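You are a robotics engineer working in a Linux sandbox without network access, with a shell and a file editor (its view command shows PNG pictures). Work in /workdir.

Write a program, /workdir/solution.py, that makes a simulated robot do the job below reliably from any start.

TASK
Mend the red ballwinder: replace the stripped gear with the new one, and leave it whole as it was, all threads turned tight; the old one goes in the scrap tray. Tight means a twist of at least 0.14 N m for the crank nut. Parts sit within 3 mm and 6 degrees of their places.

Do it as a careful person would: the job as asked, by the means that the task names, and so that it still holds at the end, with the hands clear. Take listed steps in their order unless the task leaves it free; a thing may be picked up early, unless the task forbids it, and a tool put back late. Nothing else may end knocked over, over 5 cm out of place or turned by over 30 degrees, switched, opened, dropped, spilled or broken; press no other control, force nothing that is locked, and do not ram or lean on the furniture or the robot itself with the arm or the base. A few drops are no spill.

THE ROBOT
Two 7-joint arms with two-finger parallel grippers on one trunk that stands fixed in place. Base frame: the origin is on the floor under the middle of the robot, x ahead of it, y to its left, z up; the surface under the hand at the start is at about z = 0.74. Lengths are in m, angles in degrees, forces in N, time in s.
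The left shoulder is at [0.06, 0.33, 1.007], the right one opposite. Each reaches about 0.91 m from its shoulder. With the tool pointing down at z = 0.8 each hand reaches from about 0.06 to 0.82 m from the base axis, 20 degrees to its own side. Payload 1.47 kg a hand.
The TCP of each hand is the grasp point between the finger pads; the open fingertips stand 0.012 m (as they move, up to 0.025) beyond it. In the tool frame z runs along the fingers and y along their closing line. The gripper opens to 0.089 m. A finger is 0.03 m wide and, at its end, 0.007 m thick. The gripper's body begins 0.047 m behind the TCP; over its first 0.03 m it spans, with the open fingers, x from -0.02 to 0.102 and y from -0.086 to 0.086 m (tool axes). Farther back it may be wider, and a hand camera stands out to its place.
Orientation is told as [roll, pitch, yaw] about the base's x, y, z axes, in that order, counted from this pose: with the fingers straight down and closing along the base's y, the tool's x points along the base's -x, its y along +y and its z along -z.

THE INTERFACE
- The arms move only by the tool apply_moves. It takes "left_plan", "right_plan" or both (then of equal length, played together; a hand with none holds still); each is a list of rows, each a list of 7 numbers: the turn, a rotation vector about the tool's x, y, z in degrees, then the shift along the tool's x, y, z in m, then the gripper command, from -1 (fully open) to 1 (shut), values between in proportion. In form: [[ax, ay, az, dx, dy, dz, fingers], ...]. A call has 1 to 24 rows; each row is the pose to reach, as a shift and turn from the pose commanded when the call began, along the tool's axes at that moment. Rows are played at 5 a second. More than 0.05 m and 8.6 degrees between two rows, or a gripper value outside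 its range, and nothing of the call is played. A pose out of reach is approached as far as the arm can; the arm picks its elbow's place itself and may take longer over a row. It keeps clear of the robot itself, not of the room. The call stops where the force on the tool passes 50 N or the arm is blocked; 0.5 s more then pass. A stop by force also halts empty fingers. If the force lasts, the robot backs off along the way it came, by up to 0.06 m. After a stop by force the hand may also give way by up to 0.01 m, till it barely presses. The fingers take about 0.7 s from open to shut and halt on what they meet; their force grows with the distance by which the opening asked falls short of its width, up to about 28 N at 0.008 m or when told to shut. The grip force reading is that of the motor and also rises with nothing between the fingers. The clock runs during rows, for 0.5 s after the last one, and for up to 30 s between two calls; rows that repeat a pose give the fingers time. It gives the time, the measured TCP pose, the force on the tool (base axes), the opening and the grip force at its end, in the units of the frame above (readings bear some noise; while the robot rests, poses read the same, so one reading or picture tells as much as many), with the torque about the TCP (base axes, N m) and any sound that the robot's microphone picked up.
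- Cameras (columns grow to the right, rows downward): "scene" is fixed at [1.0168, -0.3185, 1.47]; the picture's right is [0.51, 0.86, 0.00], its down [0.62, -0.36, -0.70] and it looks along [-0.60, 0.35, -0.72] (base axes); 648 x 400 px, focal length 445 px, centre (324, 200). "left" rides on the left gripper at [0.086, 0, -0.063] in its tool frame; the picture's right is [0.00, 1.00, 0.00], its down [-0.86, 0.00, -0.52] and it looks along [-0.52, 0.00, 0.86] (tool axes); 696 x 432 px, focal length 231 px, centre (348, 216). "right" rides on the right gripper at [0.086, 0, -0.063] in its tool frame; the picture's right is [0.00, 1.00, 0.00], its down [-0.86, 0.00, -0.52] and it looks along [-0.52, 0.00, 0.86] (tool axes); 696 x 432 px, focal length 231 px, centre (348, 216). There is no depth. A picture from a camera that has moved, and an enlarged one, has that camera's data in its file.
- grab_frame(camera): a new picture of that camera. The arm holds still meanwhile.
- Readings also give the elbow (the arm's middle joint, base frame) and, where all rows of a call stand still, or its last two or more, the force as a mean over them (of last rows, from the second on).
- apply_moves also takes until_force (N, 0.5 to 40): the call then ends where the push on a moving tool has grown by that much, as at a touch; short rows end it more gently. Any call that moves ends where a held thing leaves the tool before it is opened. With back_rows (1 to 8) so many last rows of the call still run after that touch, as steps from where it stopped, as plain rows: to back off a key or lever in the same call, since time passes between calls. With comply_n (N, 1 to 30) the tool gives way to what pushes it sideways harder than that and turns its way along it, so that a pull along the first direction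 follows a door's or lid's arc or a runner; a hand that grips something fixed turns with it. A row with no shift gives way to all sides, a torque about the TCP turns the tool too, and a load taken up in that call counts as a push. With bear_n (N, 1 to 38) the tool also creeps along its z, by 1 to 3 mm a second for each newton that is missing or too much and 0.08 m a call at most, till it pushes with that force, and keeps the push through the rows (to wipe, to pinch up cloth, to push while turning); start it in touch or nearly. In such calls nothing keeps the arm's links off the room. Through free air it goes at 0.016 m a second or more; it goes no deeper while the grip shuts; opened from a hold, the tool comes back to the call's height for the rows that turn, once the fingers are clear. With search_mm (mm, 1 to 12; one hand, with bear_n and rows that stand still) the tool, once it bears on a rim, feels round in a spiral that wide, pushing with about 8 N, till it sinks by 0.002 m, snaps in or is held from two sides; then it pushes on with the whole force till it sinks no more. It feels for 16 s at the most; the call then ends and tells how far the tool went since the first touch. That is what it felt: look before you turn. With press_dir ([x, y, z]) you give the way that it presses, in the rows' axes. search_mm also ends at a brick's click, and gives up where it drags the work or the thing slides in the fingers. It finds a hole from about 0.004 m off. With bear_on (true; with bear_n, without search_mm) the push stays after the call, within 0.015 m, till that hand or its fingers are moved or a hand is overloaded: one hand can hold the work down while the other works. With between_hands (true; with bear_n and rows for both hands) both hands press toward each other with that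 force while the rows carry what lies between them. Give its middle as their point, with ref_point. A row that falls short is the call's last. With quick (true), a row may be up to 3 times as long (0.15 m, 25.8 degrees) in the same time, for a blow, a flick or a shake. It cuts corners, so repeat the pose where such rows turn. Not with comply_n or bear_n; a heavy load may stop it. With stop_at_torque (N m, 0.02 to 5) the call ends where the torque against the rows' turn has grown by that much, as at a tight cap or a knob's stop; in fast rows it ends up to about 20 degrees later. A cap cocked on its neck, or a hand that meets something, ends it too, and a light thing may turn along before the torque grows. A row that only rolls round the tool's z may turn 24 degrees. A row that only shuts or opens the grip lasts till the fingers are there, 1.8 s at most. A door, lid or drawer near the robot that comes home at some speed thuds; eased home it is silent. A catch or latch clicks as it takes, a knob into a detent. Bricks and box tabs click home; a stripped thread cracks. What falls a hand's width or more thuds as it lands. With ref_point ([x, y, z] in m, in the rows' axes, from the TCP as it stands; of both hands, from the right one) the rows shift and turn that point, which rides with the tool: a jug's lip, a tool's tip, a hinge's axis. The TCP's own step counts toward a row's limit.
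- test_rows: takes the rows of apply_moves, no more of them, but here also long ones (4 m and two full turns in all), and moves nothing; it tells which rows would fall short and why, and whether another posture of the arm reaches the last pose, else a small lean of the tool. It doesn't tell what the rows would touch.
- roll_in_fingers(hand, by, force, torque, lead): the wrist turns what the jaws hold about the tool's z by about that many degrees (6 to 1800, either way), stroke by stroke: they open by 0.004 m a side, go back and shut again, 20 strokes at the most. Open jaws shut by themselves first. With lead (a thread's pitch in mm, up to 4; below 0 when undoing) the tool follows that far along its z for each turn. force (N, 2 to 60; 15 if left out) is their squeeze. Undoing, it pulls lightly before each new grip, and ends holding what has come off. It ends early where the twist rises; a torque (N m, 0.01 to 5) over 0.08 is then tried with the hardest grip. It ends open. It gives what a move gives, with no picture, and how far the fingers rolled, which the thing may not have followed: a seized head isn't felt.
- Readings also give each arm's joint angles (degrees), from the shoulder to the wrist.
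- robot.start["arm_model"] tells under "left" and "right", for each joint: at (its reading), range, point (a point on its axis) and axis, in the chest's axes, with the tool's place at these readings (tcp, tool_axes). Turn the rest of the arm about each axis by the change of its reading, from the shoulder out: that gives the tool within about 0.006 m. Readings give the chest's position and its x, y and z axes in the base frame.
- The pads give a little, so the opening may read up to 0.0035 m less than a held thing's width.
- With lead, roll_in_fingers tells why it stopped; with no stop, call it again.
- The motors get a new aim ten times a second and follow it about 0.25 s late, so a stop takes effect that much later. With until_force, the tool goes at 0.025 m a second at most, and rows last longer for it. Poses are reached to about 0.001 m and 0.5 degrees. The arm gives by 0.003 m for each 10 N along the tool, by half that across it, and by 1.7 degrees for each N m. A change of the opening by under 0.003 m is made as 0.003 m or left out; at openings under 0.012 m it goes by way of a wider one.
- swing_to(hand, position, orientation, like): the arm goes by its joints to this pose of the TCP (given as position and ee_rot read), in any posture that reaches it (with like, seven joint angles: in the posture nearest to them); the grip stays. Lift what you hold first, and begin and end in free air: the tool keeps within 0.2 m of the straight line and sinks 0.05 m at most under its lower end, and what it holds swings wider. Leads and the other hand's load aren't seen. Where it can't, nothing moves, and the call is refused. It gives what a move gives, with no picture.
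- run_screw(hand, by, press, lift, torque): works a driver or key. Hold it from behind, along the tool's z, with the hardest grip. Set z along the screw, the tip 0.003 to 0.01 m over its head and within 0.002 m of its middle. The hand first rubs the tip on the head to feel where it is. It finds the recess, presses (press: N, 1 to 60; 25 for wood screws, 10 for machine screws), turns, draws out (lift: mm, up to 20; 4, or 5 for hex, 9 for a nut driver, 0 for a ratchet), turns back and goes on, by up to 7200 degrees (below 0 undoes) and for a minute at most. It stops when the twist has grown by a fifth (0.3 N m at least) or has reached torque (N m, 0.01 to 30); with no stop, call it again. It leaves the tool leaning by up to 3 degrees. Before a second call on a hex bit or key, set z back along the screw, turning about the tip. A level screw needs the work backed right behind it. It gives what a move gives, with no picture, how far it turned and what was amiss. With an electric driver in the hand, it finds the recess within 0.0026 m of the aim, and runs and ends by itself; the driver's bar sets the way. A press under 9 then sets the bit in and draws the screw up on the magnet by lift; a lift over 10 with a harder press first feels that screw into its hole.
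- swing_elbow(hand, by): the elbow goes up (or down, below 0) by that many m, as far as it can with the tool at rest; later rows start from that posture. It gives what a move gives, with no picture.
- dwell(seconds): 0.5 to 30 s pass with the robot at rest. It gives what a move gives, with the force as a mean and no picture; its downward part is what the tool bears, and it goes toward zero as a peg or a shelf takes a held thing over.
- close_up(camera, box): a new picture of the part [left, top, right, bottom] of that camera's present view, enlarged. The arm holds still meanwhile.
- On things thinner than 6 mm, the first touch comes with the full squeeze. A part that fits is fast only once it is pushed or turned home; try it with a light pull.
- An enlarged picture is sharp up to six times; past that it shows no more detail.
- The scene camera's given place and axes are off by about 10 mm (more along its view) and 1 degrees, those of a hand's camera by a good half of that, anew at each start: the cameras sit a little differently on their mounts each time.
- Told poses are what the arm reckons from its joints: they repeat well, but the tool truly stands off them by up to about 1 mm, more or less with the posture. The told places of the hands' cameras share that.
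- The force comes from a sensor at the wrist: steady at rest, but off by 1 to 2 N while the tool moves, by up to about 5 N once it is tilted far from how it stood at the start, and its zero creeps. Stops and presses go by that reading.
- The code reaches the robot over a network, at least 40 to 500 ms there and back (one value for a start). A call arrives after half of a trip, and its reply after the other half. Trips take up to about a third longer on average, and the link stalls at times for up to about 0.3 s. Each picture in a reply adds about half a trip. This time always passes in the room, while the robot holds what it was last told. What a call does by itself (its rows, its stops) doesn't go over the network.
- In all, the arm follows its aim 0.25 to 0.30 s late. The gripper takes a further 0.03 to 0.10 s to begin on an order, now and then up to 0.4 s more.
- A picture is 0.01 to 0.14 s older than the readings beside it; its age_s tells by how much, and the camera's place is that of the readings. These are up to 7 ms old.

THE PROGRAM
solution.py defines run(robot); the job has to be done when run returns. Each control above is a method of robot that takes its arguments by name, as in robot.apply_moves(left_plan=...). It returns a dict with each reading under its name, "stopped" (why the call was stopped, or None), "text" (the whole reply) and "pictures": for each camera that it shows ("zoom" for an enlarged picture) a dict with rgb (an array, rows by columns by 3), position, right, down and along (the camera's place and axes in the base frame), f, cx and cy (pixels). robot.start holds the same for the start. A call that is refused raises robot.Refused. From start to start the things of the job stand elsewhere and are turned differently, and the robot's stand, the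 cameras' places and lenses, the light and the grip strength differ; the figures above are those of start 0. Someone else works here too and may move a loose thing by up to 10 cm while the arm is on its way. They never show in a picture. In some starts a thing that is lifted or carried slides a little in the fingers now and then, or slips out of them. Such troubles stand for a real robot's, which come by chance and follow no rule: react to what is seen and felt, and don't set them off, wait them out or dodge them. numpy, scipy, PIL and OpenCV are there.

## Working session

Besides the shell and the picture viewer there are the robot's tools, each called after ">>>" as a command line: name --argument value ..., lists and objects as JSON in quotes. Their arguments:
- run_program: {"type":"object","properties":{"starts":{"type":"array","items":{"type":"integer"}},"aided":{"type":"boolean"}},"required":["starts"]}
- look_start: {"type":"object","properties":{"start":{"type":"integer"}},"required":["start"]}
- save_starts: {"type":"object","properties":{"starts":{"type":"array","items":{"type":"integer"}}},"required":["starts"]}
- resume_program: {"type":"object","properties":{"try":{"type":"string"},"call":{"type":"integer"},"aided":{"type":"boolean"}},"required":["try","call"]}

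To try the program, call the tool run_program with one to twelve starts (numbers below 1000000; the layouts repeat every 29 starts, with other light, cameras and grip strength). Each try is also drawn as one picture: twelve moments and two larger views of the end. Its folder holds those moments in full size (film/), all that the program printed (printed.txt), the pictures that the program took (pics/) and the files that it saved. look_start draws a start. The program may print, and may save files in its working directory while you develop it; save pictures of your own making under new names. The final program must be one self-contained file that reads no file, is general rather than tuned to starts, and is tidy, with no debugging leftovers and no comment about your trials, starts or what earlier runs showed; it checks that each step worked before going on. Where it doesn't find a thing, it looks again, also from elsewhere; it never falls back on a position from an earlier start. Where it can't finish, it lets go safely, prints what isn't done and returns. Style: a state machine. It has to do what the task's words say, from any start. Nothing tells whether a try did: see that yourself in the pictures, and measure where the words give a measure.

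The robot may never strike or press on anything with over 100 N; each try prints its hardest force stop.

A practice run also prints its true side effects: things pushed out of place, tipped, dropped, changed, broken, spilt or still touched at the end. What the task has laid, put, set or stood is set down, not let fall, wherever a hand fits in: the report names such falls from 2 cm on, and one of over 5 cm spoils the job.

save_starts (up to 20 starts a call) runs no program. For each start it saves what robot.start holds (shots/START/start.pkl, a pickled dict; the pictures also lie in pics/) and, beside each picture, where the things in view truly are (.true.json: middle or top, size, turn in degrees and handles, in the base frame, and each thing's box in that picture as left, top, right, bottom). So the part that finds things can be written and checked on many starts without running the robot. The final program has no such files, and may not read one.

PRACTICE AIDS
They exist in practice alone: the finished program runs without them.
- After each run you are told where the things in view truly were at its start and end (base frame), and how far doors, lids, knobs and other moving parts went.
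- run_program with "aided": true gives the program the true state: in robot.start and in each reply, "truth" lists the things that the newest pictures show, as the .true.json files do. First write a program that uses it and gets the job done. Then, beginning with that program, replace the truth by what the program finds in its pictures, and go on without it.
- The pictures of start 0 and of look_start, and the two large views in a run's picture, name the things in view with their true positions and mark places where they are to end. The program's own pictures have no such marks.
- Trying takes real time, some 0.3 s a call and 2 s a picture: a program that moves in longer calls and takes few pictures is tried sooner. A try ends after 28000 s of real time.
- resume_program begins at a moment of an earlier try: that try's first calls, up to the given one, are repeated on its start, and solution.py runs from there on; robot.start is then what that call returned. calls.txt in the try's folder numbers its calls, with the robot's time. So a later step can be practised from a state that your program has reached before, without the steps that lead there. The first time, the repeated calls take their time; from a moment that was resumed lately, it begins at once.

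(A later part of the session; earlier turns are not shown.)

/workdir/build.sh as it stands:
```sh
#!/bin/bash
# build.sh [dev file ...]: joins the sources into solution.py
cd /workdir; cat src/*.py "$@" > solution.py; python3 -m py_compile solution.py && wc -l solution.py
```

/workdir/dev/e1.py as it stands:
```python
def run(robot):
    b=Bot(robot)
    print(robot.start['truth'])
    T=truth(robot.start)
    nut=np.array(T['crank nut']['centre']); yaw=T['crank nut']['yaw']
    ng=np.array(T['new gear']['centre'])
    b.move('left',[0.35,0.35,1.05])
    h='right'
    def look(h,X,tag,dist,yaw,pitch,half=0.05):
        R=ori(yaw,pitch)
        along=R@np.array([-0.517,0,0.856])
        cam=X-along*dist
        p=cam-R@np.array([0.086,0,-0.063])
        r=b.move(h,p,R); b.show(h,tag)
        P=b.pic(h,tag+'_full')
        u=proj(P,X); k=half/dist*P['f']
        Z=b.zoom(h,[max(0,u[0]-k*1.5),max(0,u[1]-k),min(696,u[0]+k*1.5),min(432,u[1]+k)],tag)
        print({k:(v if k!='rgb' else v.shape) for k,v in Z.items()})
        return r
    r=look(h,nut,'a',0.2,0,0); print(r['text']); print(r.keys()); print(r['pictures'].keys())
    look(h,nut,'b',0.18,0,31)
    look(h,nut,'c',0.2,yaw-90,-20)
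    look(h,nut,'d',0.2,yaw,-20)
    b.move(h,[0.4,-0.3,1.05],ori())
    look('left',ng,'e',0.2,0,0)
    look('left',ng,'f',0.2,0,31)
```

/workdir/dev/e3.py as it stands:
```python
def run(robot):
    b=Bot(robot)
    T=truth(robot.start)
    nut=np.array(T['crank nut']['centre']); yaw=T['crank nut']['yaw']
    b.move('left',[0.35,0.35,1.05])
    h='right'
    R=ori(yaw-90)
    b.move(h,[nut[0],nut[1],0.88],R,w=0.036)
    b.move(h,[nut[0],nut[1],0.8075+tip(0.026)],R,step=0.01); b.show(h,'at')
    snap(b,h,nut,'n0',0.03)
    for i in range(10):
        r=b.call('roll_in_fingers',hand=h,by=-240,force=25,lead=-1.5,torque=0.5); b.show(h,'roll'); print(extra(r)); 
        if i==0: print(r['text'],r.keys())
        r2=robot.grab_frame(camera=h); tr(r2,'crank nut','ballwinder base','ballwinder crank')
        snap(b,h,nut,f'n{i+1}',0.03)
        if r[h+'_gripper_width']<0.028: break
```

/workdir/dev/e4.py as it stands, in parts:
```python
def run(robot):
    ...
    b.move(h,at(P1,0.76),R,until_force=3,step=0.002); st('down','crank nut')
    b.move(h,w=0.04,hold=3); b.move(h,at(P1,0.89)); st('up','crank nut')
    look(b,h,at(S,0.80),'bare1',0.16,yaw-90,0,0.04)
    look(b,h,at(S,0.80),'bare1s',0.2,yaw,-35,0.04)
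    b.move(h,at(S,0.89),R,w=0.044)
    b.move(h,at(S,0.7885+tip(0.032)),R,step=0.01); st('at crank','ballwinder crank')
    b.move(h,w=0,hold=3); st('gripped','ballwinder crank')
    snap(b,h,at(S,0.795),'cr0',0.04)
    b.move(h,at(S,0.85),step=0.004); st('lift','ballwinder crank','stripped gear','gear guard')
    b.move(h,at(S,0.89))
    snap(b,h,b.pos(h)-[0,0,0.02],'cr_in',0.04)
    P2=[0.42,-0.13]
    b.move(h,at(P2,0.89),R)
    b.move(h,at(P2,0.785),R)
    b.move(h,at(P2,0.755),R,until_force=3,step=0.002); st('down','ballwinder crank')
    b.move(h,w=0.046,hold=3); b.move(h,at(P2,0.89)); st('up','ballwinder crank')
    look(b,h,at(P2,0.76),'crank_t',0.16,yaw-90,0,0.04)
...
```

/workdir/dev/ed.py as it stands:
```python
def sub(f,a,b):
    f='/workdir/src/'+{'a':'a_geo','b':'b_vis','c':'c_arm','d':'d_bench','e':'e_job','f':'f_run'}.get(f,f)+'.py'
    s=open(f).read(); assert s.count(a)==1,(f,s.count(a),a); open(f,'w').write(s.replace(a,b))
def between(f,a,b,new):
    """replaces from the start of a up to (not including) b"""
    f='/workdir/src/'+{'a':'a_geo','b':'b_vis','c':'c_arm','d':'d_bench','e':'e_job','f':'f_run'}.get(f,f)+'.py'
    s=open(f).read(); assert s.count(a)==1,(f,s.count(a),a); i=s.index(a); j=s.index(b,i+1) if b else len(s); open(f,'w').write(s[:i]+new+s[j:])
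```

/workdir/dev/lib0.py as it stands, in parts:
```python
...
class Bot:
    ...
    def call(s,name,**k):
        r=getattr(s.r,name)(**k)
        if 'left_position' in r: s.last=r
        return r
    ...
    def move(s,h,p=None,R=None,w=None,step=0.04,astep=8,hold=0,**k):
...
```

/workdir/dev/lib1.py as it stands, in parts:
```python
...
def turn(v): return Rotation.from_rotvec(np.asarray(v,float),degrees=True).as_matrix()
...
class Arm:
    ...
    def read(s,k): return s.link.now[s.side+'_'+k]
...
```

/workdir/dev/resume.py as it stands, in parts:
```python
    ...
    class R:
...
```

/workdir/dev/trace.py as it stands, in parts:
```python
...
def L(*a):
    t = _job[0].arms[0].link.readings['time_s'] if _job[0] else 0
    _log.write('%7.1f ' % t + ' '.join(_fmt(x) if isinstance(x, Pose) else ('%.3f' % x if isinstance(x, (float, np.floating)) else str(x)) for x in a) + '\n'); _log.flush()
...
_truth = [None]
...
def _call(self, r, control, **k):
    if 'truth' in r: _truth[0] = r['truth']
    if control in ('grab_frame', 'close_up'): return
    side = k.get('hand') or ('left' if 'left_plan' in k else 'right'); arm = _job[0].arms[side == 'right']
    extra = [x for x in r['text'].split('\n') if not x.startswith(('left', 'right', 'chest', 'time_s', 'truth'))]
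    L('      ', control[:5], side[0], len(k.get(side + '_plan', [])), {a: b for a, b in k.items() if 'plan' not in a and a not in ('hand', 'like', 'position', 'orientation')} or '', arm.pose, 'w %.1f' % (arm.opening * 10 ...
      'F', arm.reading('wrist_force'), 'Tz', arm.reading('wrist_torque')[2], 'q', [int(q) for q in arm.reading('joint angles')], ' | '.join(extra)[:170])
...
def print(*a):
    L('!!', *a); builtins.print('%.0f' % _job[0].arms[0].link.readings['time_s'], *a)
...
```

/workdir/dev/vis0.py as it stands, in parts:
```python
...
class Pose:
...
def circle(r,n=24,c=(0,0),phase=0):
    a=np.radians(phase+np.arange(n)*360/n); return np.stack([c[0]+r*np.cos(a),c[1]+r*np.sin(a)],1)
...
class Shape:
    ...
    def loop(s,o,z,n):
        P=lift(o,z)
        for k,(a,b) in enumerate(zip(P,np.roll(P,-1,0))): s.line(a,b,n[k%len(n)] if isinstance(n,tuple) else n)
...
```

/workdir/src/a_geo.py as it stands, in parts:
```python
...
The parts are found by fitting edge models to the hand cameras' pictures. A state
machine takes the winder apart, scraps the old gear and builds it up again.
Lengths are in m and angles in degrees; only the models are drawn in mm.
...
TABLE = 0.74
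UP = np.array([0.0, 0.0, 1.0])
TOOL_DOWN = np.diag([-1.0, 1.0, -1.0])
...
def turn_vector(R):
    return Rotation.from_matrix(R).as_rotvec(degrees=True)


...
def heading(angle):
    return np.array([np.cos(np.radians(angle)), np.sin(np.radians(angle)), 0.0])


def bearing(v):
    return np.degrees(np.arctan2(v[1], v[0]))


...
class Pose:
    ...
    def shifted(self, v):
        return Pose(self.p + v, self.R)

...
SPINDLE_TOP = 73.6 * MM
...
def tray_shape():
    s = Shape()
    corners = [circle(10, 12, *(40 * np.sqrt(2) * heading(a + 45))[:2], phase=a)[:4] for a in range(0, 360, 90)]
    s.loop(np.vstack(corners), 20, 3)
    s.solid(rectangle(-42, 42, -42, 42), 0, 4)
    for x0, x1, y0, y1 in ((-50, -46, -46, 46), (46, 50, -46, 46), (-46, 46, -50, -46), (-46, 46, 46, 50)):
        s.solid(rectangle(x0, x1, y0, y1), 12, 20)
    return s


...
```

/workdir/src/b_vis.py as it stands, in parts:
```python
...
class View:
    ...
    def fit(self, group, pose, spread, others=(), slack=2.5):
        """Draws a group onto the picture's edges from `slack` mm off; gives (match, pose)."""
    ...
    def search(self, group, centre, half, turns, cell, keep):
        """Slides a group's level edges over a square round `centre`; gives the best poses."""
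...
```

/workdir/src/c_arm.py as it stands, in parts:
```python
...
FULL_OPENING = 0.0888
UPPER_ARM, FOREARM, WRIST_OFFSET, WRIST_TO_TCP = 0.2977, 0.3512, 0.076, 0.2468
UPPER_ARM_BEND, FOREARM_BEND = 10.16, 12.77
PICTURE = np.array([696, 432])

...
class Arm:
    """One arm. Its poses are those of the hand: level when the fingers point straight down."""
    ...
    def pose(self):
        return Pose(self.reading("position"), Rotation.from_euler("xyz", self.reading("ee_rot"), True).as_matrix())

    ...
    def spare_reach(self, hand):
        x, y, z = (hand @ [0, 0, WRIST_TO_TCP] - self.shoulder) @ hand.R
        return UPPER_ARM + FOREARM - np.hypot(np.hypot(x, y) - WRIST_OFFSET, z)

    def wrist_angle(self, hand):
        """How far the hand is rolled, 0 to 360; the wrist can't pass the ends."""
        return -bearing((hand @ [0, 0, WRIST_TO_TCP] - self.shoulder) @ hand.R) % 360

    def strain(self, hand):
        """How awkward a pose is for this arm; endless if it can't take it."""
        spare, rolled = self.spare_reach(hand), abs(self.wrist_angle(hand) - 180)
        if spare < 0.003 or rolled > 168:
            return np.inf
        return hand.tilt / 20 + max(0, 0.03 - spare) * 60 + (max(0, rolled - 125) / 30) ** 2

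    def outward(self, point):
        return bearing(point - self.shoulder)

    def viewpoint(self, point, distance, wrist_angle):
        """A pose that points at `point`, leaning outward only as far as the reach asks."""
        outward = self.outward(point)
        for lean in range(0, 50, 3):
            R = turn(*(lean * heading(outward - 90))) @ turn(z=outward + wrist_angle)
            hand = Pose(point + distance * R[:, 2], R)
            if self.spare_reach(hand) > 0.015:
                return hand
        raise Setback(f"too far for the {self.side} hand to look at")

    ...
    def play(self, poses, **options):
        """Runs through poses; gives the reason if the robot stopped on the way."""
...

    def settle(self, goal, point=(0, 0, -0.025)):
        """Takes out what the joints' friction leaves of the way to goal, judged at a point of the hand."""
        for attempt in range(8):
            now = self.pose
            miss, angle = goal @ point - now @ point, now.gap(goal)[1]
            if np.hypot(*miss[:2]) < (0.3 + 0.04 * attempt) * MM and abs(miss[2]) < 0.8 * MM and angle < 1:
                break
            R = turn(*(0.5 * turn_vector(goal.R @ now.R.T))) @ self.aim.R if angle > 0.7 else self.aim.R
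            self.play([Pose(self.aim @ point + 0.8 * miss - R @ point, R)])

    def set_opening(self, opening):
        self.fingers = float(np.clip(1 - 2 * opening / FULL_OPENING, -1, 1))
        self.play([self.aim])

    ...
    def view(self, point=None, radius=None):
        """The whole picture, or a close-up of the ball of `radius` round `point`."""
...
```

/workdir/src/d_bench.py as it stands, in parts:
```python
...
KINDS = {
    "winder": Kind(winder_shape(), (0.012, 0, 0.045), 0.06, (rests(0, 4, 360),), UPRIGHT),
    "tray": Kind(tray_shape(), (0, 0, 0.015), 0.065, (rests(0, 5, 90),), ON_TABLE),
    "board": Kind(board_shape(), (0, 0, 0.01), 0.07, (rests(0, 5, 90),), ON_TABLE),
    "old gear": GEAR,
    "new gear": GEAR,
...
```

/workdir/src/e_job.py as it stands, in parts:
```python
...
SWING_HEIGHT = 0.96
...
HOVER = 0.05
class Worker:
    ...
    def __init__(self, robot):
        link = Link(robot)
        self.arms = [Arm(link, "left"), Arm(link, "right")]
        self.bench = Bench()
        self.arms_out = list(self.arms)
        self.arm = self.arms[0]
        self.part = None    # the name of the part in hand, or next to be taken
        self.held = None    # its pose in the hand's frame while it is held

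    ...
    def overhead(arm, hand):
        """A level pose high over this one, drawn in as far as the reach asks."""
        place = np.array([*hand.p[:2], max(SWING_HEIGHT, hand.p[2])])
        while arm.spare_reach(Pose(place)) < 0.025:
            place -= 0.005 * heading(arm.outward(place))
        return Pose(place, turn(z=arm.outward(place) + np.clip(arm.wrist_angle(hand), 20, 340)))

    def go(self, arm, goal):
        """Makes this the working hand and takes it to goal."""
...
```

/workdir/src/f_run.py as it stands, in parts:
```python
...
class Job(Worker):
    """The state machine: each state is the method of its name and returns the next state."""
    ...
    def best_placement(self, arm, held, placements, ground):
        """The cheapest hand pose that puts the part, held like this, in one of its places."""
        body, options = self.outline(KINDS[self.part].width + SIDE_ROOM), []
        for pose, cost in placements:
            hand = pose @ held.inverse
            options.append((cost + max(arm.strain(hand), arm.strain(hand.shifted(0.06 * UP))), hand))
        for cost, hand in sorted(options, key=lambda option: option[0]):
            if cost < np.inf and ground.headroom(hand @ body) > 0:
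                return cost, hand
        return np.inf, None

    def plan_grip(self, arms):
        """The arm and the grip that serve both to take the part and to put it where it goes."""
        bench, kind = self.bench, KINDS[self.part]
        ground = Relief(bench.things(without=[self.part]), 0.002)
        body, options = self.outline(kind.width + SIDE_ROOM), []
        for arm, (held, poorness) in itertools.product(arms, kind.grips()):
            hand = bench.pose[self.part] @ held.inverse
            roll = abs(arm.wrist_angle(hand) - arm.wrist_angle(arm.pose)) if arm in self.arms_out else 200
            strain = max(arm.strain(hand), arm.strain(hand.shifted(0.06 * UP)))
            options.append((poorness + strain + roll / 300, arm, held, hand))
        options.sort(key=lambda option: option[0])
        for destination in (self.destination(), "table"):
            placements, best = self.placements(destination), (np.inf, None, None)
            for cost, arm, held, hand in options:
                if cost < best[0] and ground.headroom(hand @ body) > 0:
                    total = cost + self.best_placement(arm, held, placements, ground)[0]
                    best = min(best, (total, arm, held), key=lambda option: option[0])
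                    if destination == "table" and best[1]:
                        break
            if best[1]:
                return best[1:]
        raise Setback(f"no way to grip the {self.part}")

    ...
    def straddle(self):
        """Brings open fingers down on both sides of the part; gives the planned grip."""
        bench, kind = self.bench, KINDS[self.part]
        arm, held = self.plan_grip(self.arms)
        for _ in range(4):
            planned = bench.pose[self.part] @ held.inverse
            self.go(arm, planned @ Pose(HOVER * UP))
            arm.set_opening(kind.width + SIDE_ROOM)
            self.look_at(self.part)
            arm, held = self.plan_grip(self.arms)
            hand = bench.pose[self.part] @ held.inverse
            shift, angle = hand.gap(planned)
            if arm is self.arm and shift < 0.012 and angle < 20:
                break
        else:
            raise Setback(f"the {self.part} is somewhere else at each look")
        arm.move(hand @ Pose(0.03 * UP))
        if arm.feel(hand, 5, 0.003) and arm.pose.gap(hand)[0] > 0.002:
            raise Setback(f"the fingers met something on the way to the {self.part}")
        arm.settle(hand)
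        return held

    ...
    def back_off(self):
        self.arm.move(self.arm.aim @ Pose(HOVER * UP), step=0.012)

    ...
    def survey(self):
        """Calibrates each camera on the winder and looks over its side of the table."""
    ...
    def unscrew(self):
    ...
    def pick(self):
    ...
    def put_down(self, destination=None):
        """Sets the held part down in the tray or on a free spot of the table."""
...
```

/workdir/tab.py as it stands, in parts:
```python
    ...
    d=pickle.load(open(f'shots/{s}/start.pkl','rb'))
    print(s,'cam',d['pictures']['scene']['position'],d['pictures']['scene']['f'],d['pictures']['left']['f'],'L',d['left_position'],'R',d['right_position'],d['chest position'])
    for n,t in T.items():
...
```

View /tmp/m.png

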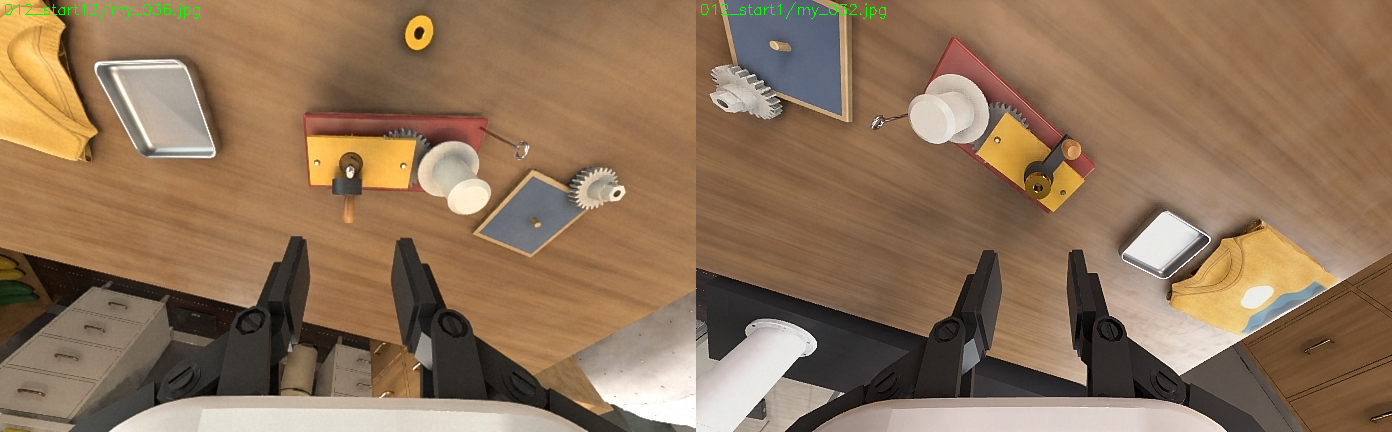

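```bash
cd /workdir && cp -r src /tmp/src_012 && mkdir -p dev/old && cp -r src dev/old/src_012 && python3 - <<'EOF'
exec(open('dev/ed.py').read())
sub('a','''    corners = [circle(10, 12, *(40 * np.sqrt(2) * heading(a + 45))[:2], phase=a)[:4] for a in range(0, 360, 90)]
    s.loop(np.vstack(corners), 20, 3)''','''    corners = [circle(8, 12, *(57.35 * heading(a + 45))[:2], phase=a)[:4] for a in range(0, 360, 90)]
    s.loop(np.vstack(corners), 18.9, 3)''')
sub('c','''        return -bearing((hand @ [0, 0, WRIST_TO_TCP] - self.shoulder) @ hand.R) % 360''','''        return (hand.yaw - self.outward(hand @ [0, 0, WRIST_TO_TCP])) % 360''')
sub('c','''    def viewpoint(self''','''    def drawn_in(self, hand, spare):
        """The pose, shifted toward the shoulder if it leaves less reach to spare than that."""
        while self.spare_reach(hand) < spare:
            hand = hand.shifted(-0.002 * heading(self.outward(hand.p)))
        return hand

    def viewpoint(self''')
sub('c','''    def settle(self''','''    def feel_round(self):
        """Bears down lightly and feels round in a spiral until the held part sinks."""
        self.play([self.aim] * 3, bear_n=5, search_mm=2, press_dir=(TOOL_DOWN @ self.aim.R.T @ -UP).tolist())
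        self.aim = self.pose

    def settle(self''')
between('e','''        place = np.array([*hand.p[:2], max(SWING''','''    def go(''','''        yaw = arm.outward(hand.p) + np.clip(arm.wrist_angle(hand), 20, 340)
        return arm.drawn_in(Pose([*hand.p[:2], max(SWING_HEIGHT, hand.p[2])], turn(z=yaw)), 0.025)

''')
sub('f','cost + max(arm.strain(hand), arm.strain(hand.shifted(0.06 * UP)))','cost + arm.strain(hand)')
sub('f','''            strain = max(arm.strain(hand), arm.strain(hand.shifted(0.06 * UP)))
            options.append((poorness + strain +''','''            options.append((poorness + arm.strain(hand) +''')
sub('c','''        """How awkward a pose is for this arm; endless if it can't take it."""
        spare, rolled = self.spare_reach(hand), abs(self.wrist_angle(hand) - 180)''','''        """How awkward a pose is for this arm; endless if it can't take it, or lift a part from there."""
        spare = self.spare_reach(hand.shifted(max(0.0, LIFTED - hand.p[2]) * UP))
        rolled = abs(self.wrist_angle(hand) - 180)''')
sub('c','PICTURE = ','LIFTED = TABLE + 0.12\nPICTURE = ')
sub('f','self.go(arm, planned @ Pose(HOVER * UP))','self.go(arm, arm.drawn_in(planned @ Pose(HOVER * UP), 0.004))')
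sub('f','self.arm.move(self.arm.aim @ Pose(HOVER * UP), step=0.012)','''arm = self.arm
        arm.move(arm.aim @ Pose(0.025 * UP), arm.drawn_in(arm.aim @ Pose(HOVER * UP), 0.004), step=0.0125)''')
EOF
cat > dev/inject.py <<'EOF'


# ================= injected drops (development only)
_drop = dict(left=None)
_play = Arm.play
def _play_drop(self, poses, **options):
    j = _job[0]
    if j.held is not None and _drop['left'] is not None and self.fingers > 0.9 and 'bear_n' not in options:
        last = self.aim
        for i, p in enumerate(poses):
            _drop['left'] -= np.linalg.norm(p.p - last.p); last = p
            if _drop['left'] <= 0 and i < 22:
                _drop['left'] = None; part = poses[:i + 2]
                f = 1 - 2 * (self.opening + 0.014) / FULL_OPENING
                moves = [self.aim.inverse @ q for q in part]
                rows = [[*(TOOL_DOWN @ turn_vector(m.R)).tolist(), *(TOOL_DOWN @ m.p).tolist(), 1.0 if k < max(0, i - 1) else f] for k, m in enumerate(moves)]
                self.link.call("apply_moves", **{f"{self.side}_plan": rows}); self.aim = part[-1]
                L('!! INJECTED DROP', j.part, self.pose @ j.held)
                _play(self, [self.aim])
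                return 'the held thing left the tool' if self.opening < 0.003 else _play(self, poses[i + 2:], **options)
    return _play(self, poses, **options)
Arm.play = _play_drop
EOF
cat > dev/e9.py <<'EOF'

TRUE = {'nut': 'crank nut', 'crank': 'ballwinder crank', 'guard': 'gear guard', 'old gear': 'stripped gear', 'new gear': 'new gear'}
def run(robot):
    j = _job[0] = Job(robot); b = j.bench
    rng = np.random.default_rng(int(abs(robot.start['pictures']['scene']['position'][0]) * 1e6) + int(robot.start['pictures']['scene']['rgb'].sum() % 1000))
    for _ in range(3):
        try: j.survey(); j.search(); break
        except Setback as e: print(e)
    for name in ('nut', 'crank', 'guard', 'old gear', 'new gear'):
        j.part = name
        try:
            lift = SPINDLE_TOP + 0.008 - KINDS[name].seat
            _drop['left'] = rng.uniform(lift - 0.012, lift + 0.1) if name != 'new gear' else None
            j.unscrew() if name == 'nut' else j.pick()
            if name == 'new gear':
                _drop['left'] = np.linalg.norm(j.arm.pose.p - b.pose['winder'].p) + rng.uniform(-0.12, 0.05); j.fit()
            else: j.put_down()
            print('no drop', name); continue
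        except Setback as e: print(name, str(e)[:60])
        except Exception: builtins.print(traceback.format_exc()[-600:])
        if j.held is None: continue
        arm = j.arm; near = (arm.pose @ j.held @ KINDS[name].middle) * [1, 1, 0] + TABLE * UP; L('DROPPED', name, arm.pose @ j.held); j.held = None
        try:
            arm.set_opening(0.06); arm.move(arm.aim.shifted(0.02 * UP))
            a0 = np.clip(arm.wrist_angle(arm.pose), 40, 320)
            for a in (a0, a0 + (130 if a0 < 180 else -130)):
                j.go(arm, arm.viewpoint(near, 0.22, a))
                arm.view(); L('DATA', name, 'wide', _n[0], *near); t = [t for t in _truth[0] if t['name'] == TRUE[name]]
                arm.view(near + 0.02 * UP, 0.12); L('DATA', name, 'mid', _n[0], *near)
                if t: arm.view(np.array(t[0]['centre']), KINDS[name].radius + 0.015); L('DATA', name, 'close', _n[0], *near)
        except Setback as e: print(name, e)
EOF
./build.sh dev/trace.py dev/inject.py dev/e9.py
```

```text
1614 solution.py
```

>>> run_program --starts '[2,4,5,6,7,9,11,13,14,15,17,18]' --aided true

```text
start 2: the program ran to its end; ended at 595 s after 248 calls; force stops 0; side effects: baller gear is still touched; picture: runs/015_start2/film.png
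truly, at the start (base frame, m): ballwinder base middle [0.609, -0.048, 0.798], turned 66.0 degrees; new gear middle [0.638, 0.236, 0.765], turned 111.0 degrees; gear guard middle [0.595, -0.08, 0.78], turned 66.0 degrees; ballwinder crank middle [0.608, -0.097, 0.81], turned 66.0 degrees; crank nut middle [0.591, -0.089, 0.81], turned 66.0 degrees; stripped gear middle [0.591, -0.089, 0.779], turned 66.0 degrees; scrap tray top [0.633, -0.278, 0.744], turned 99.0 degrees; scrap tray middle [0.633, -0.278, 0.75], turned 99.0 degrees
truly, at the end (base frame, m): ballwinder base middle [0.609, -0.048, 0.798], turned 66.0 degrees; new gear middle [0.567, -0.068, 0.836], turned 66.0 degrees; gear guard middle [0.568, -0.07, 0.782], turned 66.0 degrees; ballwinder crank middle [0.459, -0.072, 0.753], turned -150.0 degrees; crank nut middle [0.497, -0.027, 0.753], turned 20.0 degrees; stripped gear middle [0.591, -0.089, 0.779], turned 66.0 degrees; scrap tray top [0.633, -0.278, 0.744], turned 99.0 degrees; scrap tray middle [0.633, -0.278, 0.75], turned 99.0 degrees; repair board middle [0.632, 0.202, 0.751], turned 87.0 degrees; small yellow t-shirt middle [0.635, -0.472, 0.751], its own corners (two of the hem, then the upper outer ends) [[0.612, -0.363, 0.754], [0.688, -0.366, 0.748], [0.703, -0.445, 0.749], [0.572, -0.441, 0.751]], the middle of its top edge [0.635, -0.362, 0.75], 27% lying open
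130 can't find the tray
184 can't find the tray
236 can't find the tray
467 nut the right hand was stopped: the held thing left the tool
503 crank the right hand was stopped: the held thing left the tool
552 guard the left hand was stopped: the held thing left the tool
n pick
    held = self.straddle()
  File "solution.py", line 1213, in straddle
    arm, held = self.plan_grip(self.arms)
                ~~~~~~~~~~~~~~^^^^^^^^^^^
  File "solution.py", line 1507, in g
    r = f(self, *a, **k)
  File "solution.py", line 1186, in plan_grip
    placements, best = self.placements(destination), (np.inf, None, None)
                       ~~~~~~~~~~~~~~~^^^^^^^^^^^^^
  File "solution.py", line 1155, in placements
    spots = [bench.pose["tray"] @ [x, y, TRAY_FLOOR] for x in (0, -0.01, 0.01) for y in (0, -0.01, 0.01)]
             ~~~~~~~~~~^^^^^^^^
KeyError: 'tray'

595 no drop new gear

start 4: the program ran to its end; ended at 598 s after 251 calls; force stops 0; side effects: baller nut on the floor; picture: runs/015_start4/film.png
truly, at the start (base frame, m): ballwinder base middle [0.695, 0.025, 0.798], turned 59.0 degrees; new gear middle [0.662, 0.261, 0.765], turned -125.0 degrees; gear guard middle [0.676, -0.005, 0.78], turned 59.0 degrees; ballwinder crank middle [0.687, -0.023, 0.81], turned 59.0 degrees; crank nut middle [0.671, -0.013, 0.81], turned 59.0 degrees; stripped gear middle [0.671, -0.013, 0.779], turned 59.0 degrees; scrap tray top [0.67, -0.185, 0.744], turned 88.0 degrees; repair board middle [0.637, 0.23, 0.751], turned 94.0 degrees
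truly, at the end (base frame, m): ballwinder base middle [0.693, 0.026, 0.798], turned 58.0 degrees; new gear middle [0.66, 0.262, 0.765], turned -116.0 degrees; gear guard middle [0.673, -0.004, 0.78], turned 58.0 degrees; ballwinder crank middle [0.699, -0.035, 0.798], turned 56.0 degrees; stripped gear middle [0.669, -0.012, 0.779], turned 58.0 degrees; scrap tray top [0.67, -0.185, 0.744], turned 88.0 degrees; repair board middle [0.637, 0.23, 0.751], turned 94.0 degrees
133 can't find the tray
185 can't find the tray
238 can't find the tray
490 nut the right hand was stopped: the held thing left the tool
519 crank the crank binds on the spindle
567 guard the fingers didn't close on the guard
n pick
    held = self.straddle()
  File "solution.py", line 1213, in straddle
    arm, held = self.plan_grip(self.arms)
                ~~~~~~~~~~~~~~^^^^^^^^^^^
  File "solution.py", line 1507, in g
    r = f(self, *a, **k)
  File "solution.py", line 1186, in plan_grip
    placements, best = self.placements(destination), (np.inf, None, None)
                       ~~~~~~~~~~~~~~~^^^^^^^^^^^^^
  File "solution.py", line 1155, in placements
    spots = [bench.pose["tray"] @ [x, y, TRAY_FLOOR] for x in (0, -0.01, 0.01) for y in (0, -0.01, 0.01)]
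             ~~~~~~~~~~^^^^^^^^
KeyError: 'tray'

585 new gear the left hand was stopped: stopped in row 4 (left hand): the

start 5: the program ran to its end; ended at 561 s after 250 calls; force stops 0; side effects: none; picture: runs/015_start5/film.png
truly, at the start (base frame, m): ballwinder base middle [0.643, 0.015, 0.798], turned 103.0 degrees; new gear middle [0.679, 0.217, 0.765], turned 33.0 degrees; gear guard middle [0.651, -0.019, 0.78], turned 103.0 degrees; ballwinder crank middle [0.672, -0.024, 0.81], turned 103.0 degrees; crank nut middle [0.653, -0.029, 0.81], turned 103.0 degrees; stripped gear middle [0.653, -0.028, 0.779], turned 103.0 degrees; scrap tray top [0.771, -0.252, 0.744], turned 102.0 degrees
truly, at the end (base frame, m): ballwinder base middle [0.643, 0.015, 0.798], turned 103.0 degrees; new gear middle [0.837, 0.007, 0.756], turned -116.0 degrees; gear guard middle [0.651, -0.019, 0.78], turned 103.0 degrees; ballwinder crank middle [0.789, -0.018, 0.753], turned -172.0 degrees; crank nut middle [0.583, -0.031, 0.747], turned -146.0 degrees; stripped gear middle [0.653, -0.028, 0.779], turned 103.0 degrees; scrap tray top [0.771, -0.252, 0.744], turned 102.0 degrees; repair board middle [0.721, 0.214, 0.751], turned 101.0 degrees; scrap tray middle [0.771, -0.252, 0.75], turned 102.0 degrees
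123 can't find the tray
172 can't find the tray
215 can't find the tray
456 nut the right hand was stopped: the held thing left the tool
486 crank the right hand was stopped: the held thing left the tool
518 guard the guard slipped out of the fingers
n pick
    held = self.straddle()
  File "solution.py", line 1213, in straddle
    arm, held = self.plan_grip(self.arms)
                ~~~~~~~~~~~~~~^^^^^^^^^^^
  File "solution.py", line 1507, in g
    r = f(self, *a, **k)
  File "solution.py", line 1186, in plan_grip
    placements, best = self.placements(destination), (np.inf, None, None)
                       ~~~~~~~~~~~~~~~^^^^^^^^^^^^^
  File "solution.py", line 1155, in placements
    spots = [bench.pose["tray"] @ [x, y, TRAY_FLOOR] for x in (0, -0.01, 0.01) for y in (0, -0.01, 0.01)]
             ~~~~~~~~~~^^^^^^^^
KeyError: 'tray'

550 new gear the left hand was stopped: the held thing left the tool

start 6: the program ran to its end; ended at 523 s after 228 calls; force stops 0; side effects: baller gear is still touched; picture: runs/015_start6/film.png
truly, at the start (base frame, m): ballwinder base middle [0.701, 0.112, 0.798], turned 113.0 degrees; new gear middle [0.588, 0.429, 0.765], turned -179.0 degrees; gear guard middle [0.715, 0.08, 0.78], turned 113.0 degrees; ballwinder crank middle [0.737, 0.078, 0.81], turned 113.0 degrees; crank nut middle [0.719, 0.071, 0.81], turned 113.0 degrees; stripped gear middle [0.719, 0.071, 0.779], turned 113.0 degrees; scrap tray top [0.682, -0.095, 0.744], turned 82.0 degrees
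truly, at the end (base frame, m): ballwinder base middle [0.701, 0.112, 0.798], turned 113.0 degrees; new gear middle [0.723, 0.1, 0.836], turned -7.0 degrees; gear guard middle [0.637, 0.064, 0.755], turned 110.0 degrees; ballwinder crank middle [0.881, 0.125, 0.753], turned 64.0 degrees; crank nut middle [0.665, 0.045, 0.747], turned 176.0 degrees; stripped gear middle [0.719, 0.07, 0.779], turned 113.0 degrees; scrap tray top [0.682, -0.095, 0.744], turned 82.0 degrees; scrap tray middle [0.682, -0.095, 0.75], turned 82.0 degrees; repair board middle [0.615, 0.385, 0.751], turned 108.0 degrees; small yellow t-shirt middle [0.668, -0.305, 0.751], its own corners (two of the hem, then the upper outer ends) [[0.635, -0.197, 0.754], [0.71, -0.194, 0.748], [0.733, -0.271, 0.749], [0.602, -0.279, 0.751]], the middle of its top edge [0.657, -0.194, 0.75], 27% lying open
120 can't find the tray
168 can't find the tray
212 can't find the tray
426 nut the left hand was stopped: the held thing left the tool
454 crank the crank slipped out of the fingers
484 guard the left hand was stopped: the held thing left the tool
n pick
    held = self.straddle()
  File "solution.py", line 1213, in straddle
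    arm, held = self.plan_grip(self.arms)
                ~~~~~~~~~~~~~~^^^^^^^^^^^
  File "solution.py", line 1507, in g
    r = f(self, *a, **k)
  File "solution.py", line 1186, in plan_grip
    placements, best = self.placements(destination), (np.inf, None, None)
                       ~~~~~~~~~~~~~~~^^^^^^^^^^^^^
  File "solution.py", line 1155, in placements
    spots = [bench.pose["tray"] @ [x, y, TRAY_FLOOR] for x in (0, -0.01, 0.01) for y in (0, -0.01, 0.01)]
             ~~~~~~~~~~^^^^^^^^
KeyError: 'tray'

523 no drop new gear

start 7: the program ran to its end; ended at 504 s after 208 calls; force stops 0; side effects: none; picture: runs/015_start7/film.png
truly, at the start (base frame, m): ballwinder base middle [0.577, -0.03, 0.798], turned 61.0 degrees; new gear middle [0.715, 0.259, 0.765], turned 66.0 degrees; gear guard middle [0.56, -0.061, 0.78], turned 61.0 degrees; ballwinder crank middle [0.572, -0.078, 0.81], turned 61.0 degrees; crank nut middle [0.555, -0.069, 0.81], turned 61.0 degrees; stripped gear middle [0.555, -0.069, 0.779], turned 61.0 degrees; scrap tray top [0.693, -0.257, 0.744], turned 70.0 degrees; repair board middle [0.696, 0.208, 0.751], turned 84.0 degrees; scrap tray middle [0.693, -0.257, 0.75], turned 70.0 degrees
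truly, at the end (base frame, m): ballwinder base middle [0.577, -0.03, 0.798], turned 61.0 degrees; new gear middle [0.421, -0.041, 0.756], turned 66.0 degrees; gear guard middle [0.56, -0.061, 0.78], turned 61.0 degrees; ballwinder crank middle [0.47, -0.048, 0.753], turned -84.0 degrees; crank nut middle [0.467, -0.057, 0.753], turned 56.0 degrees; stripped gear middle [0.555, -0.069, 0.779], turned 61.0 degrees; scrap tray top [0.693, -0.257, 0.744], turned 70.0 degrees; scrap tray middle [0.693, -0.257, 0.75], turned 70.0 degrees; repair board middle [0.696, 0.208, 0.751], turned 84.0 degrees; small yellow t-shirt middle [0.648, -0.458, 0.751], its own corners (two of the hem, then the upper outer ends) [[0.632, -0.346, 0.754], [0.707, -0.355, 0.748], [0.717, -0.435, 0.749], [0.586, -0.422, 0.751]], the middle of its top edge [0.655, -0.347, 0.75], 27% lying open
19 the winder isn't where it was
140 can't find the tray
186 can't find the tray
402 nut the right hand was stopped: the held thing left the tool
433 crank the right hand was stopped: the held thing left the tool
460 guard the fingers met something on the way to the guard
n pick
    held = self.straddle()
  File "solution.py", line 1213, in straddle
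    arm, held = self.plan_grip(self.arms)
                ~~~~~~~~~~~~~~^^^^^^^^^^^
  File "solution.py", line 1507, in g
    r = f(self, *a, **k)
  File "solution.py", line 1186, in plan_grip
    placements, best = self.placements(destination), (np.inf, None, None)
                       ~~~~~~~~~~~~~~~^^^^^^^^^^^^^
  File "solution.py", line 1155, in placements
    spots = [bench.pose["tray"] @ [x, y, TRAY_FLOOR] for x in (0, -0.01, 0.01) for y in (0, -0.01, 0.01)]
             ~~~~~~~~~~^^^^^^^^
KeyError: 'tray'

492 new gear something is in the way of the new gear

start 9: the program ran to its end; ended at 597 s after 226 calls; force stops 0; side effects: none; picture: runs/015_start9/film.png
truly, at the start (base frame, m): ballwinder base middle [0.622, -0.039, 0.798], turned 71.0 degrees; new gear middle [0.648, 0.124, 0.765], turned 45.0 degrees; gear guard middle [0.611, -0.072, 0.78], turned 71.0 degrees; ballwinder crank middle [0.626, -0.088, 0.81], turned 71.0 degrees; crank nut middle [0.608, -0.081, 0.81], turned 71.0 degrees; scrap tray top [0.673, -0.28, 0.744], turned 113.0 degrees; scrap tray middle [0.673, -0.28, 0.75], turned 113.0 degrees
truly, at the end (base frame, m): ballwinder base middle [0.621, -0.04, 0.798], turned 70.0 degrees; new gear middle [0.564, 0.109, 0.756], turned 51.0 degrees; gear guard middle [0.609, -0.073, 0.78], turned 70.0 degrees; ballwinder crank middle [0.623, -0.091, 0.81], turned 62.0 degrees; crank nut middle [0.606, -0.082, 0.817], turned -103.0 degrees; stripped gear middle [0.606, -0.082, 0.779], turned 61.0 degrees; scrap tray top [0.673, -0.28, 0.744], turned 113.0 degrees; repair board middle [0.668, 0.162, 0.751], turned 65.0 degrees; small yellow t-shirt middle [0.632, -0.517, 0.751], its own corners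 (two of the hem, then the upper outer ends) [[0.613, -0.406, 0.754], [0.688, -0.412, 0.748], [0.701, -0.492, 0.749], [0.569, -0.482, 0.751]], the middle of its top edge [0.636, -0.406, 0.75], 27% lying open; scrap tray middle [0.673, -0.28, 0.75], turned 113.0 degrees
136 can't find the tray
188 can't find the tray
244 can't find the tray
485 nut the right hand was stopped: the held thing left the tool
518 crank the crank binds on the spindle
545 guard the fingers met something on the way to the guard
n pick
    held = self.straddle()
  File "solution.py", line 1213, in straddle
    arm, held = self.plan_grip(self.arms)
                ~~~~~~~~~~~~~~^^^^^^^^^^^
  File "solution.py", line 1507, in g
    r = f(self, *a, **k)
  File "solution.py", line 1186, in plan_grip
    placements, best = self.placements(destination), (np.inf, None, None)
                       ~~~~~~~~~~~~~~~^^^^^^^^^^^^^
  File "solution.py", line 1155, in placements
    spots = [bench.pose["tray"] @ [x, y, TRAY_FLOOR] for x in (0, -0.01, 0.01) for y in (0, -0.01, 0.01)]
             ~~~~~~~~~~^^^^^^^^
KeyError: 'tray'

582 new gear the left hand was stopped: the held thing left the tool

start 11: the program ran to its end; ended at 618 s after 251 calls; force stops 0; side effects: none; picture: runs/015_start11/film.png
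truly, at the start (base frame, m): ballwinder base middle [0.634, 0.01, 0.798], turned 101.0 degrees; new gear middle [0.636, 0.2, 0.763], turned -147.0 degrees; gear guard middle [0.641, -0.024, 0.78], turned 101.0 degrees; ballwinder crank middle [0.661, -0.03, 0.81], turned 101.0 degrees; crank nut middle [0.643, -0.034, 0.81], turned 101.0 degrees; stripped gear middle [0.643, -0.034, 0.779], turned 101.0 degrees; scrap tray top [0.704, -0.245, 0.744], turned 92.0 degrees; scrap tray middle [0.704, -0.245, 0.75], turned 92.0 degrees; repair board middle [0.701, 0.199, 0.751], turned 89.0 degrees
truly, at the end (base frame, m): ballwinder base middle [0.633, 0.01, 0.798], turned 101.0 degrees; new gear middle [0.711, 0.113, 0.756], turned 113.0 degrees; gear guard middle [0.567, -0.06, 0.744], turned 96.0 degrees; ballwinder crank middle [0.759, 0.0, 0.753], turned -15.0 degrees; crank nut middle [0.67, 0.113, 0.753], turned -39.0 degrees; stripped gear middle [0.642, -0.034, 0.779], turned 102.0 degrees; scrap tray top [0.704, -0.245, 0.744], turned 92.0 degrees; repair board middle [0.701, 0.199, 0.751], turned 89.0 degrees; scrap tray middle [0.704, -0.245, 0.75], turned 92.0 degrees
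135 can't find the tray
195 can't find the tray
252 can't find the tray
483 nut the right hand was stopped: the held thing left the tool
518 crank the right hand was stopped: the held thing left the tool
566 guard the left hand was stopped: the held thing left the tool
n pick
    held = self.straddle()
  File "solution.py", line 1213, in straddle
    arm, held = self.plan_grip(self.arms)
                ~~~~~~~~~~~~~~^^^^^^^^^^^
  File "solution.py", line 1507, in g
    r = f(self, *a, **k)
  File "solution.py", line 1186, in plan_grip
    placements, best = self.placements(destination), (np.inf, None, None)
                       ~~~~~~~~~~~~~~~^^^^^^^^^^^^^
  File "solution.py", line 1155, in placements
    spots = [bench.pose["tray"] @ [x, y, TRAY_FLOOR] for x in (0, -0.01, 0.01) for y in (0, -0.01, 0.01)]
             ~~~~~~~~~~^^^^^^^^
KeyError: 'tray'

603 new gear the left hand was stopped: the held thing left the tool

start 13: the program ran to its end; ended at 566 s after 251 calls; force stops 0; side effects: none; picture: runs/015_start13/film.png
truly, at the start (base frame, m): ballwinder base middle [0.69, 0.076, 0.798], turned 60.0 degrees; new gear middle [0.574, 0.3, 0.765], turned -118.0 degrees; gear guard middle [0.672, 0.045, 0.78], turned 60.0 degrees; ballwinder crank middle [0.684, 0.027, 0.81], turned 60.0 degrees; crank nut middle [0.667, 0.036, 0.81], turned 60.0 degrees; scrap tray top [0.72, -0.198, 0.744], turned 78.0 degrees; scrap tray middle [0.72, -0.198, 0.75], turned 78.0 degrees
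truly, at the end (base frame, m): ballwinder base middle [0.689, 0.076, 0.798], turned 60.0 degrees; new gear middle [0.62, 0.106, 0.764], turned -168.0 degrees; gear guard middle [0.571, 0.124, 0.744], turned 8.0 degrees; ballwinder crank middle [0.58, 0.036, 0.75], turned 146.0 degrees; crank nut middle [0.556, 0.075, 0.747], turned 135.0 degrees; stripped gear middle [0.667, 0.037, 0.779], turned 59.0 degrees; scrap tray top [0.72, -0.198, 0.744], turned 78.0 degrees; repair board middle [0.632, 0.274, 0.751], turned 106.0 degrees; scrap tray middle [0.72, -0.198, 0.75], turned 78.0 degrees
117 can't find the tray
159 can't find the tray
204 can't find the tray
460 nut the left hand was stopped: the held thing left the tool
490 crank the left hand was stopped: the held thing left the tool
520 guard the left hand was stopped: the held thing left the tool
n pick
    held = self.straddle()
  File "solution.py", line 1213, in straddle
    arm, held = self.plan_grip(self.arms)
                ~~~~~~~~~~~~~~^^^^^^^^^^^
  File "solution.py", line 1507, in g
    r = f(self, *a, **k)
  File "solution.py", line 1186, in plan_grip
    placements, best = self.placements(destination), (np.inf, None, None)
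                       ~~~~~~~~~~~~~~~^^^^^^^^^^^^^
  File "solution.py", line 1155, in placements
    spots = [bench.pose["tray"] @ [x, y, TRAY_FLOOR] for x in (0, -0.01, 0.01) for y in (0, -0.01, 0.01)]
             ~~~~~~~~~~^^^^^^^^
KeyError: 'tray'

555 new gear the left hand was stopped: the held thing left the tool

start 14: the program ran to its end; ended at 600 s after 204 calls; force stops 0; side effects: none; picture: runs/015_start14/film.png
truly, at the start (base frame, m): ballwinder base middle [0.623, 0.103, 0.798], turned 83.0 degrees; new gear middle [0.578, 0.311, 0.762], turned -83.0 degrees; gear guard middle [0.619, 0.068, 0.78], turned 83.0 degrees; ballwinder crank middle [0.637, 0.056, 0.81], turned 83.0 degrees; crank nut middle [0.618, 0.058, 0.81], turned 83.0 degrees; stripped gear middle [0.618, 0.058, 0.779], turned 83.0 degrees; scrap tray top [0.688, -0.1, 0.744], turned 77.0 degrees
truly, at the end (base frame, m): ballwinder base middle [0.623, 0.102, 0.798], turned 83.0 degrees; new gear middle [0.533, 0.163, 0.756], turned -96.0 degrees; gear guard middle [0.618, 0.068, 0.78], turned 83.0 degrees; ballwinder crank middle [0.743, 0.011, 0.764], turned 76.0 degrees; crank nut middle [0.694, 0.235, 0.747], turned -61.0 degrees; stripped gear middle [0.617, 0.058, 0.779], turned 83.0 degrees; scrap tray top [0.688, -0.1, 0.744], turned 77.0 degrees; repair board middle [0.655, 0.294, 0.751], turned 106.0 degrees; scrap tray middle [0.688, -0.1, 0.75], turned 77.0 degrees
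116 can't find the tray
159 can't find the tray
202 can't find the tray
539 nut the nut doesn't come off
553 crank the crank binds on the spindle
555 crank the right hand was stopped: the hand fell short
569 guard the winder isn't where it was
n pick
    held = self.straddle()
  File "solution.py", line 1213, in straddle
    arm, held = self.plan_grip(self.arms)
                ~~~~~~~~~~~~~~^^^^^^^^^^^
  File "solution.py", line 1507, in g
    r = f(self, *a, **k)
  File "solution.py", line 1186, in plan_grip
    placements, best = self.placements(destination), (np.inf, None, None)
                       ~~~~~~~~~~~~~~~^^^^^^^^^^^^^
  File "solution.py", line 1155, in placements
    spots = [bench.pose["tray"] @ [x, y, TRAY_FLOOR] for x in (0, -0.01, 0.01) for y in (0, -0.01, 0.01)]
             ~~~~~~~~~~^^^^^^^^
KeyError: 'tray'

589 new gear the left hand was stopped: the held thing left the tool

start 15: the program ran to its end; ended at 586 s after 221 calls; force stops 0; side effects: none; picture: runs/015_start15/film.png
truly, at the start (base frame, m): ballwinder base middle [0.612, 0.003, 0.798], turned 58.0 degrees; new gear middle [0.627, 0.281, 0.765], turned -145.0 degrees; gear guard middle [0.593, -0.027, 0.78], turned 58.0 degrees; ballwinder crank middle [0.604, -0.045, 0.81], turned 58.0 degrees; crank nut middle [0.588, -0.035, 0.81], turned 58.0 degrees; stripped gear middle [0.588, -0.035, 0.779], turned 58.0 degrees; scrap tray top [0.687, -0.219, 0.744], turned 81.0 degrees; repair board middle [0.64, 0.247, 0.751], turned 96.0 degrees
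truly, at the end (base frame, m): ballwinder base middle [0.612, 0.003, 0.798], turned 58.0 degrees; new gear middle [0.485, 0.028, 0.756], turned -160.0 degrees; gear guard middle [0.593, -0.027, 0.78], turned 58.0 degrees; ballwinder crank middle [0.603, -0.048, 0.81], turned 50.0 degrees; crank nut middle [0.588, -0.035, 0.818], turned 98.0 degrees; stripped gear middle [0.588, -0.035, 0.779], turned 48.0 degrees; scrap tray top [0.687, -0.219, 0.744], turned 81.0 degrees; scrap tray middle [0.687, -0.219, 0.75], turned 81.0 degrees; repair board middle [0.64, 0.247, 0.751], turned 96.0 degrees; small yellow t-shirt middle [0.664, -0.425, 0.751], its own corners (two of the hem, then the upper outer ends) [[0.636, -0.316, 0.754], [0.712, -0.316, 0.748], [0.731, -0.395, 0.749], [0.599, -0.396, 0.751]], the middle of its top edge [0.659, -0.314, 0.75], 27% lying open
139 can't find the tray
193 can't find the tray
252 can't find the tray
477 nut the right hand was stopped: the held thing left the tool
509 crank can't make out the crank in the hand
543 guard the fingers met something on the way to the guard
n pick
    held = self.straddle()
  File "solution.py", line 1213, in straddle
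    arm, held = self.plan_grip(self.arms)
                ~~~~~~~~~~~~~~^^^^^^^^^^^
  File "solution.py", line 1507, in g
    r = f(self, *a, **k)
  File "solution.py", line 1186, in plan_grip
    placements, best = self.placements(destination), (np.inf, None, None)
                       ~~~~~~~~~~~~~~~^^^^^^^^^^^^^
  File "solution.py", line 1155, in placements
    spots = [bench.pose["tray"] @ [x, y, TRAY_FLOOR] for x in (0, -0.01, 0.01) for y in (0, -0.01, 0.01)]
             ~~~~~~~~~~^^^^^^^^
KeyError: 'tray'

571 new gear the left hand was stopped: the held thing left the tool

start 17: the program ran to its end; ended at 536 s after 240 calls; force stops 0; side effects: none; picture: runs/015_start17/film.png
truly, at the start (base frame, m): ballwinder base middle [0.638, 0.027, 0.798], turned -108.0 degrees; new gear middle [0.737, -0.269, 0.765], turned -159.0 degrees; gear guard middle [0.649, 0.061, 0.78], turned -108.0 degrees; ballwinder crank middle [0.634, 0.076, 0.81], turned -108.0 degrees; crank nut middle [0.652, 0.07, 0.81], turned -108.0 degrees; scrap tray top [0.689, 0.234, 0.744], turned -80.0 degrees; scrap tray middle [0.689, 0.234, 0.75], turned -80.0 degrees; small yellow t-shirt middle [0.63, 0.44, 0.751], its own corners (two of the hem, then the upper outer ends) [[0.671, 0.335, 0.754], [0.596, 0.326, 0.748], [0.568, 0.402, 0.749], [0.698, 0.419, 0.751]], the middle of its top edge [0.649, 0.33, 0.75], 27% lying open
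truly, at the end (base frame, m): ballwinder base middle [0.638, 0.027, 0.798], turned -108.0 degrees; new gear middle [0.792, -0.019, 0.756], turned -68.0 degrees; gear guard middle [0.649, 0.061, 0.78], turned -108.0 degrees; ballwinder crank middle [0.531, 0.129, 0.75], turned -109.0 degrees; crank nut middle [0.514, 0.02, 0.747], turned -22.0 degrees; stripped gear middle [0.653, 0.07, 0.779], turned -108.0 degrees; scrap tray top [0.689, 0.234, 0.744], turned -80.0 degrees; scrap tray middle [0.689, 0.234, 0.75], turned -80.0 degrees; repair board middle [0.744, -0.224, 0.751], turned -93.0 degrees; small yellow t-shirt middle [0.63, 0.44, 0.751], its own corners (two of the hem, then the upper outer ends) [[0.671, 0.335, 0.754], [0.596, 0.326, 0.748], [0.568, 0.402, 0.749], [0.698, 0.419, 0.751]], the middle of its top edge [0.649, 0.33, 0.75], 27% lying open
truly, parts that move: bead organiser red lid turns from 0 (shut) to 110 (open) degrees: -0 at the start, -0 to -0 on the way, -0 at the end; bead organiser orange lid turns from 0 (shut) to 110 (open) degrees: -0 at the start, -0 to -0 on the way, -0 at the end; bead organiser yellow lid turns from 0 (shut) to 110 (open) degrees: -0 at the start, -0 to -0 on the way, -0 at the end; bead organiser green lid turns from 0 (shut) to 110 (open) degrees: -0 at the start, -0 to -0 on the way, -0 at the end; bead organiser blue lid turns from 0 (shut) to 110 (open) degrees: -0 at the start, -0 to -0 on the way, -0 at the end; bead organiser purple lid turns from 0 (shut) to 110 (open) degrees: -0 at the start, -0 to -0 on the way, -0 at the end
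117 can't find the tray
162 can't find the tray
211 can't find the tray
427 nut the left hand was stopped: the held thing left the tool
457 crank the left hand was stopped: the held thing left the tool
488 guard the guard slipped out of the fingers
n pick
    held = self.straddle()
  File "solution.py", line 1213, in straddle
    arm, held = self.plan_grip(self.arms)
                ~~~~~~~~~~~~~~^^^^^^^^^^^
  File "solution.py", line 1507, in g
    r = f(self, *a, **k)
  File "solution.py", line 1186, in plan_grip
    placements, best = self.placements(destination), (np.inf, None, None)
                       ~~~~~~~~~~~~~~~^^^^^^^^^^^^^
  File "solution.py", line 1155, in placements
    spots = [bench.pose["tray"] @ [x, y, TRAY_FLOOR] for x in (0, -0.01, 0.01) for y in (0, -0.01, 0.01)]
             ~~~~~~~~~~^^^^^^^^
KeyError: 'tray'

524 new gear the winder isn't where it was

start 18: the program ran to its end; ended at 550 s after 239 calls; force stops 1, the hardest at 50 N; side effects: none; picture: runs/015_start18/film.png
truly, at the start (base frame, m): ballwinder base middle [0.576, 0.027, 0.798], turned 75.0 degrees; new gear middle [0.613, 0.23, 0.765], turned -10.0 degrees; gear guard middle [0.567, -0.007, 0.78], turned 75.0 degrees; ballwinder crank middle [0.583, -0.022, 0.81], turned 75.0 degrees; crank nut middle [0.565, -0.017, 0.81], turned 75.0 degrees; stripped gear middle [0.565, -0.017, 0.779], turned 75.0 degrees; scrap tray top [0.691, -0.218, 0.744], turned 102.0 degrees; scrap tray middle [0.691, -0.218, 0.75], turned 102.0 degrees; repair board middle [0.656, 0.235, 0.751], turned 95.0 degrees
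truly, at the end (base frame, m): 
116 can't find the tray
162 can't find the tray
209 can't find the tray
428 nut the right hand was stopped: the held thing left the tool
465 crank the right hand was stopped: the held thing left the tool
498 guard the right hand was stopped: the hand fell short
501 guard the right hand was stopped: the hand fell short
n pick
    held = self.straddle()
  File "solution.py", line 1213, in straddle
    arm, held = self.plan_grip(self.arms)
                ~~~~~~~~~~~~~~^^^^^^^^^^^
  File "solution.py", line 1507, in g
    r = f(self, *a, **k)
  File "solution.py", line 1186, in plan_grip
    placements, best = self.placements(destination), (np.inf, None, None)
                       ~~~~~~~~~~~~~~~^^^^^^^^^^^^^
  File "solution.py", line 1155, in placements
    spots = [bench.pose["tray"] @ [x, y, TRAY_FLOOR] for x in (0, -0.01, 0.01) for y in (0, -0.01, 0.01)]
             ~~~~~~~~~~^^^^^^^^
KeyError: 'tray'

538 new gear the left hand was stopped: the held thing left the tool
```

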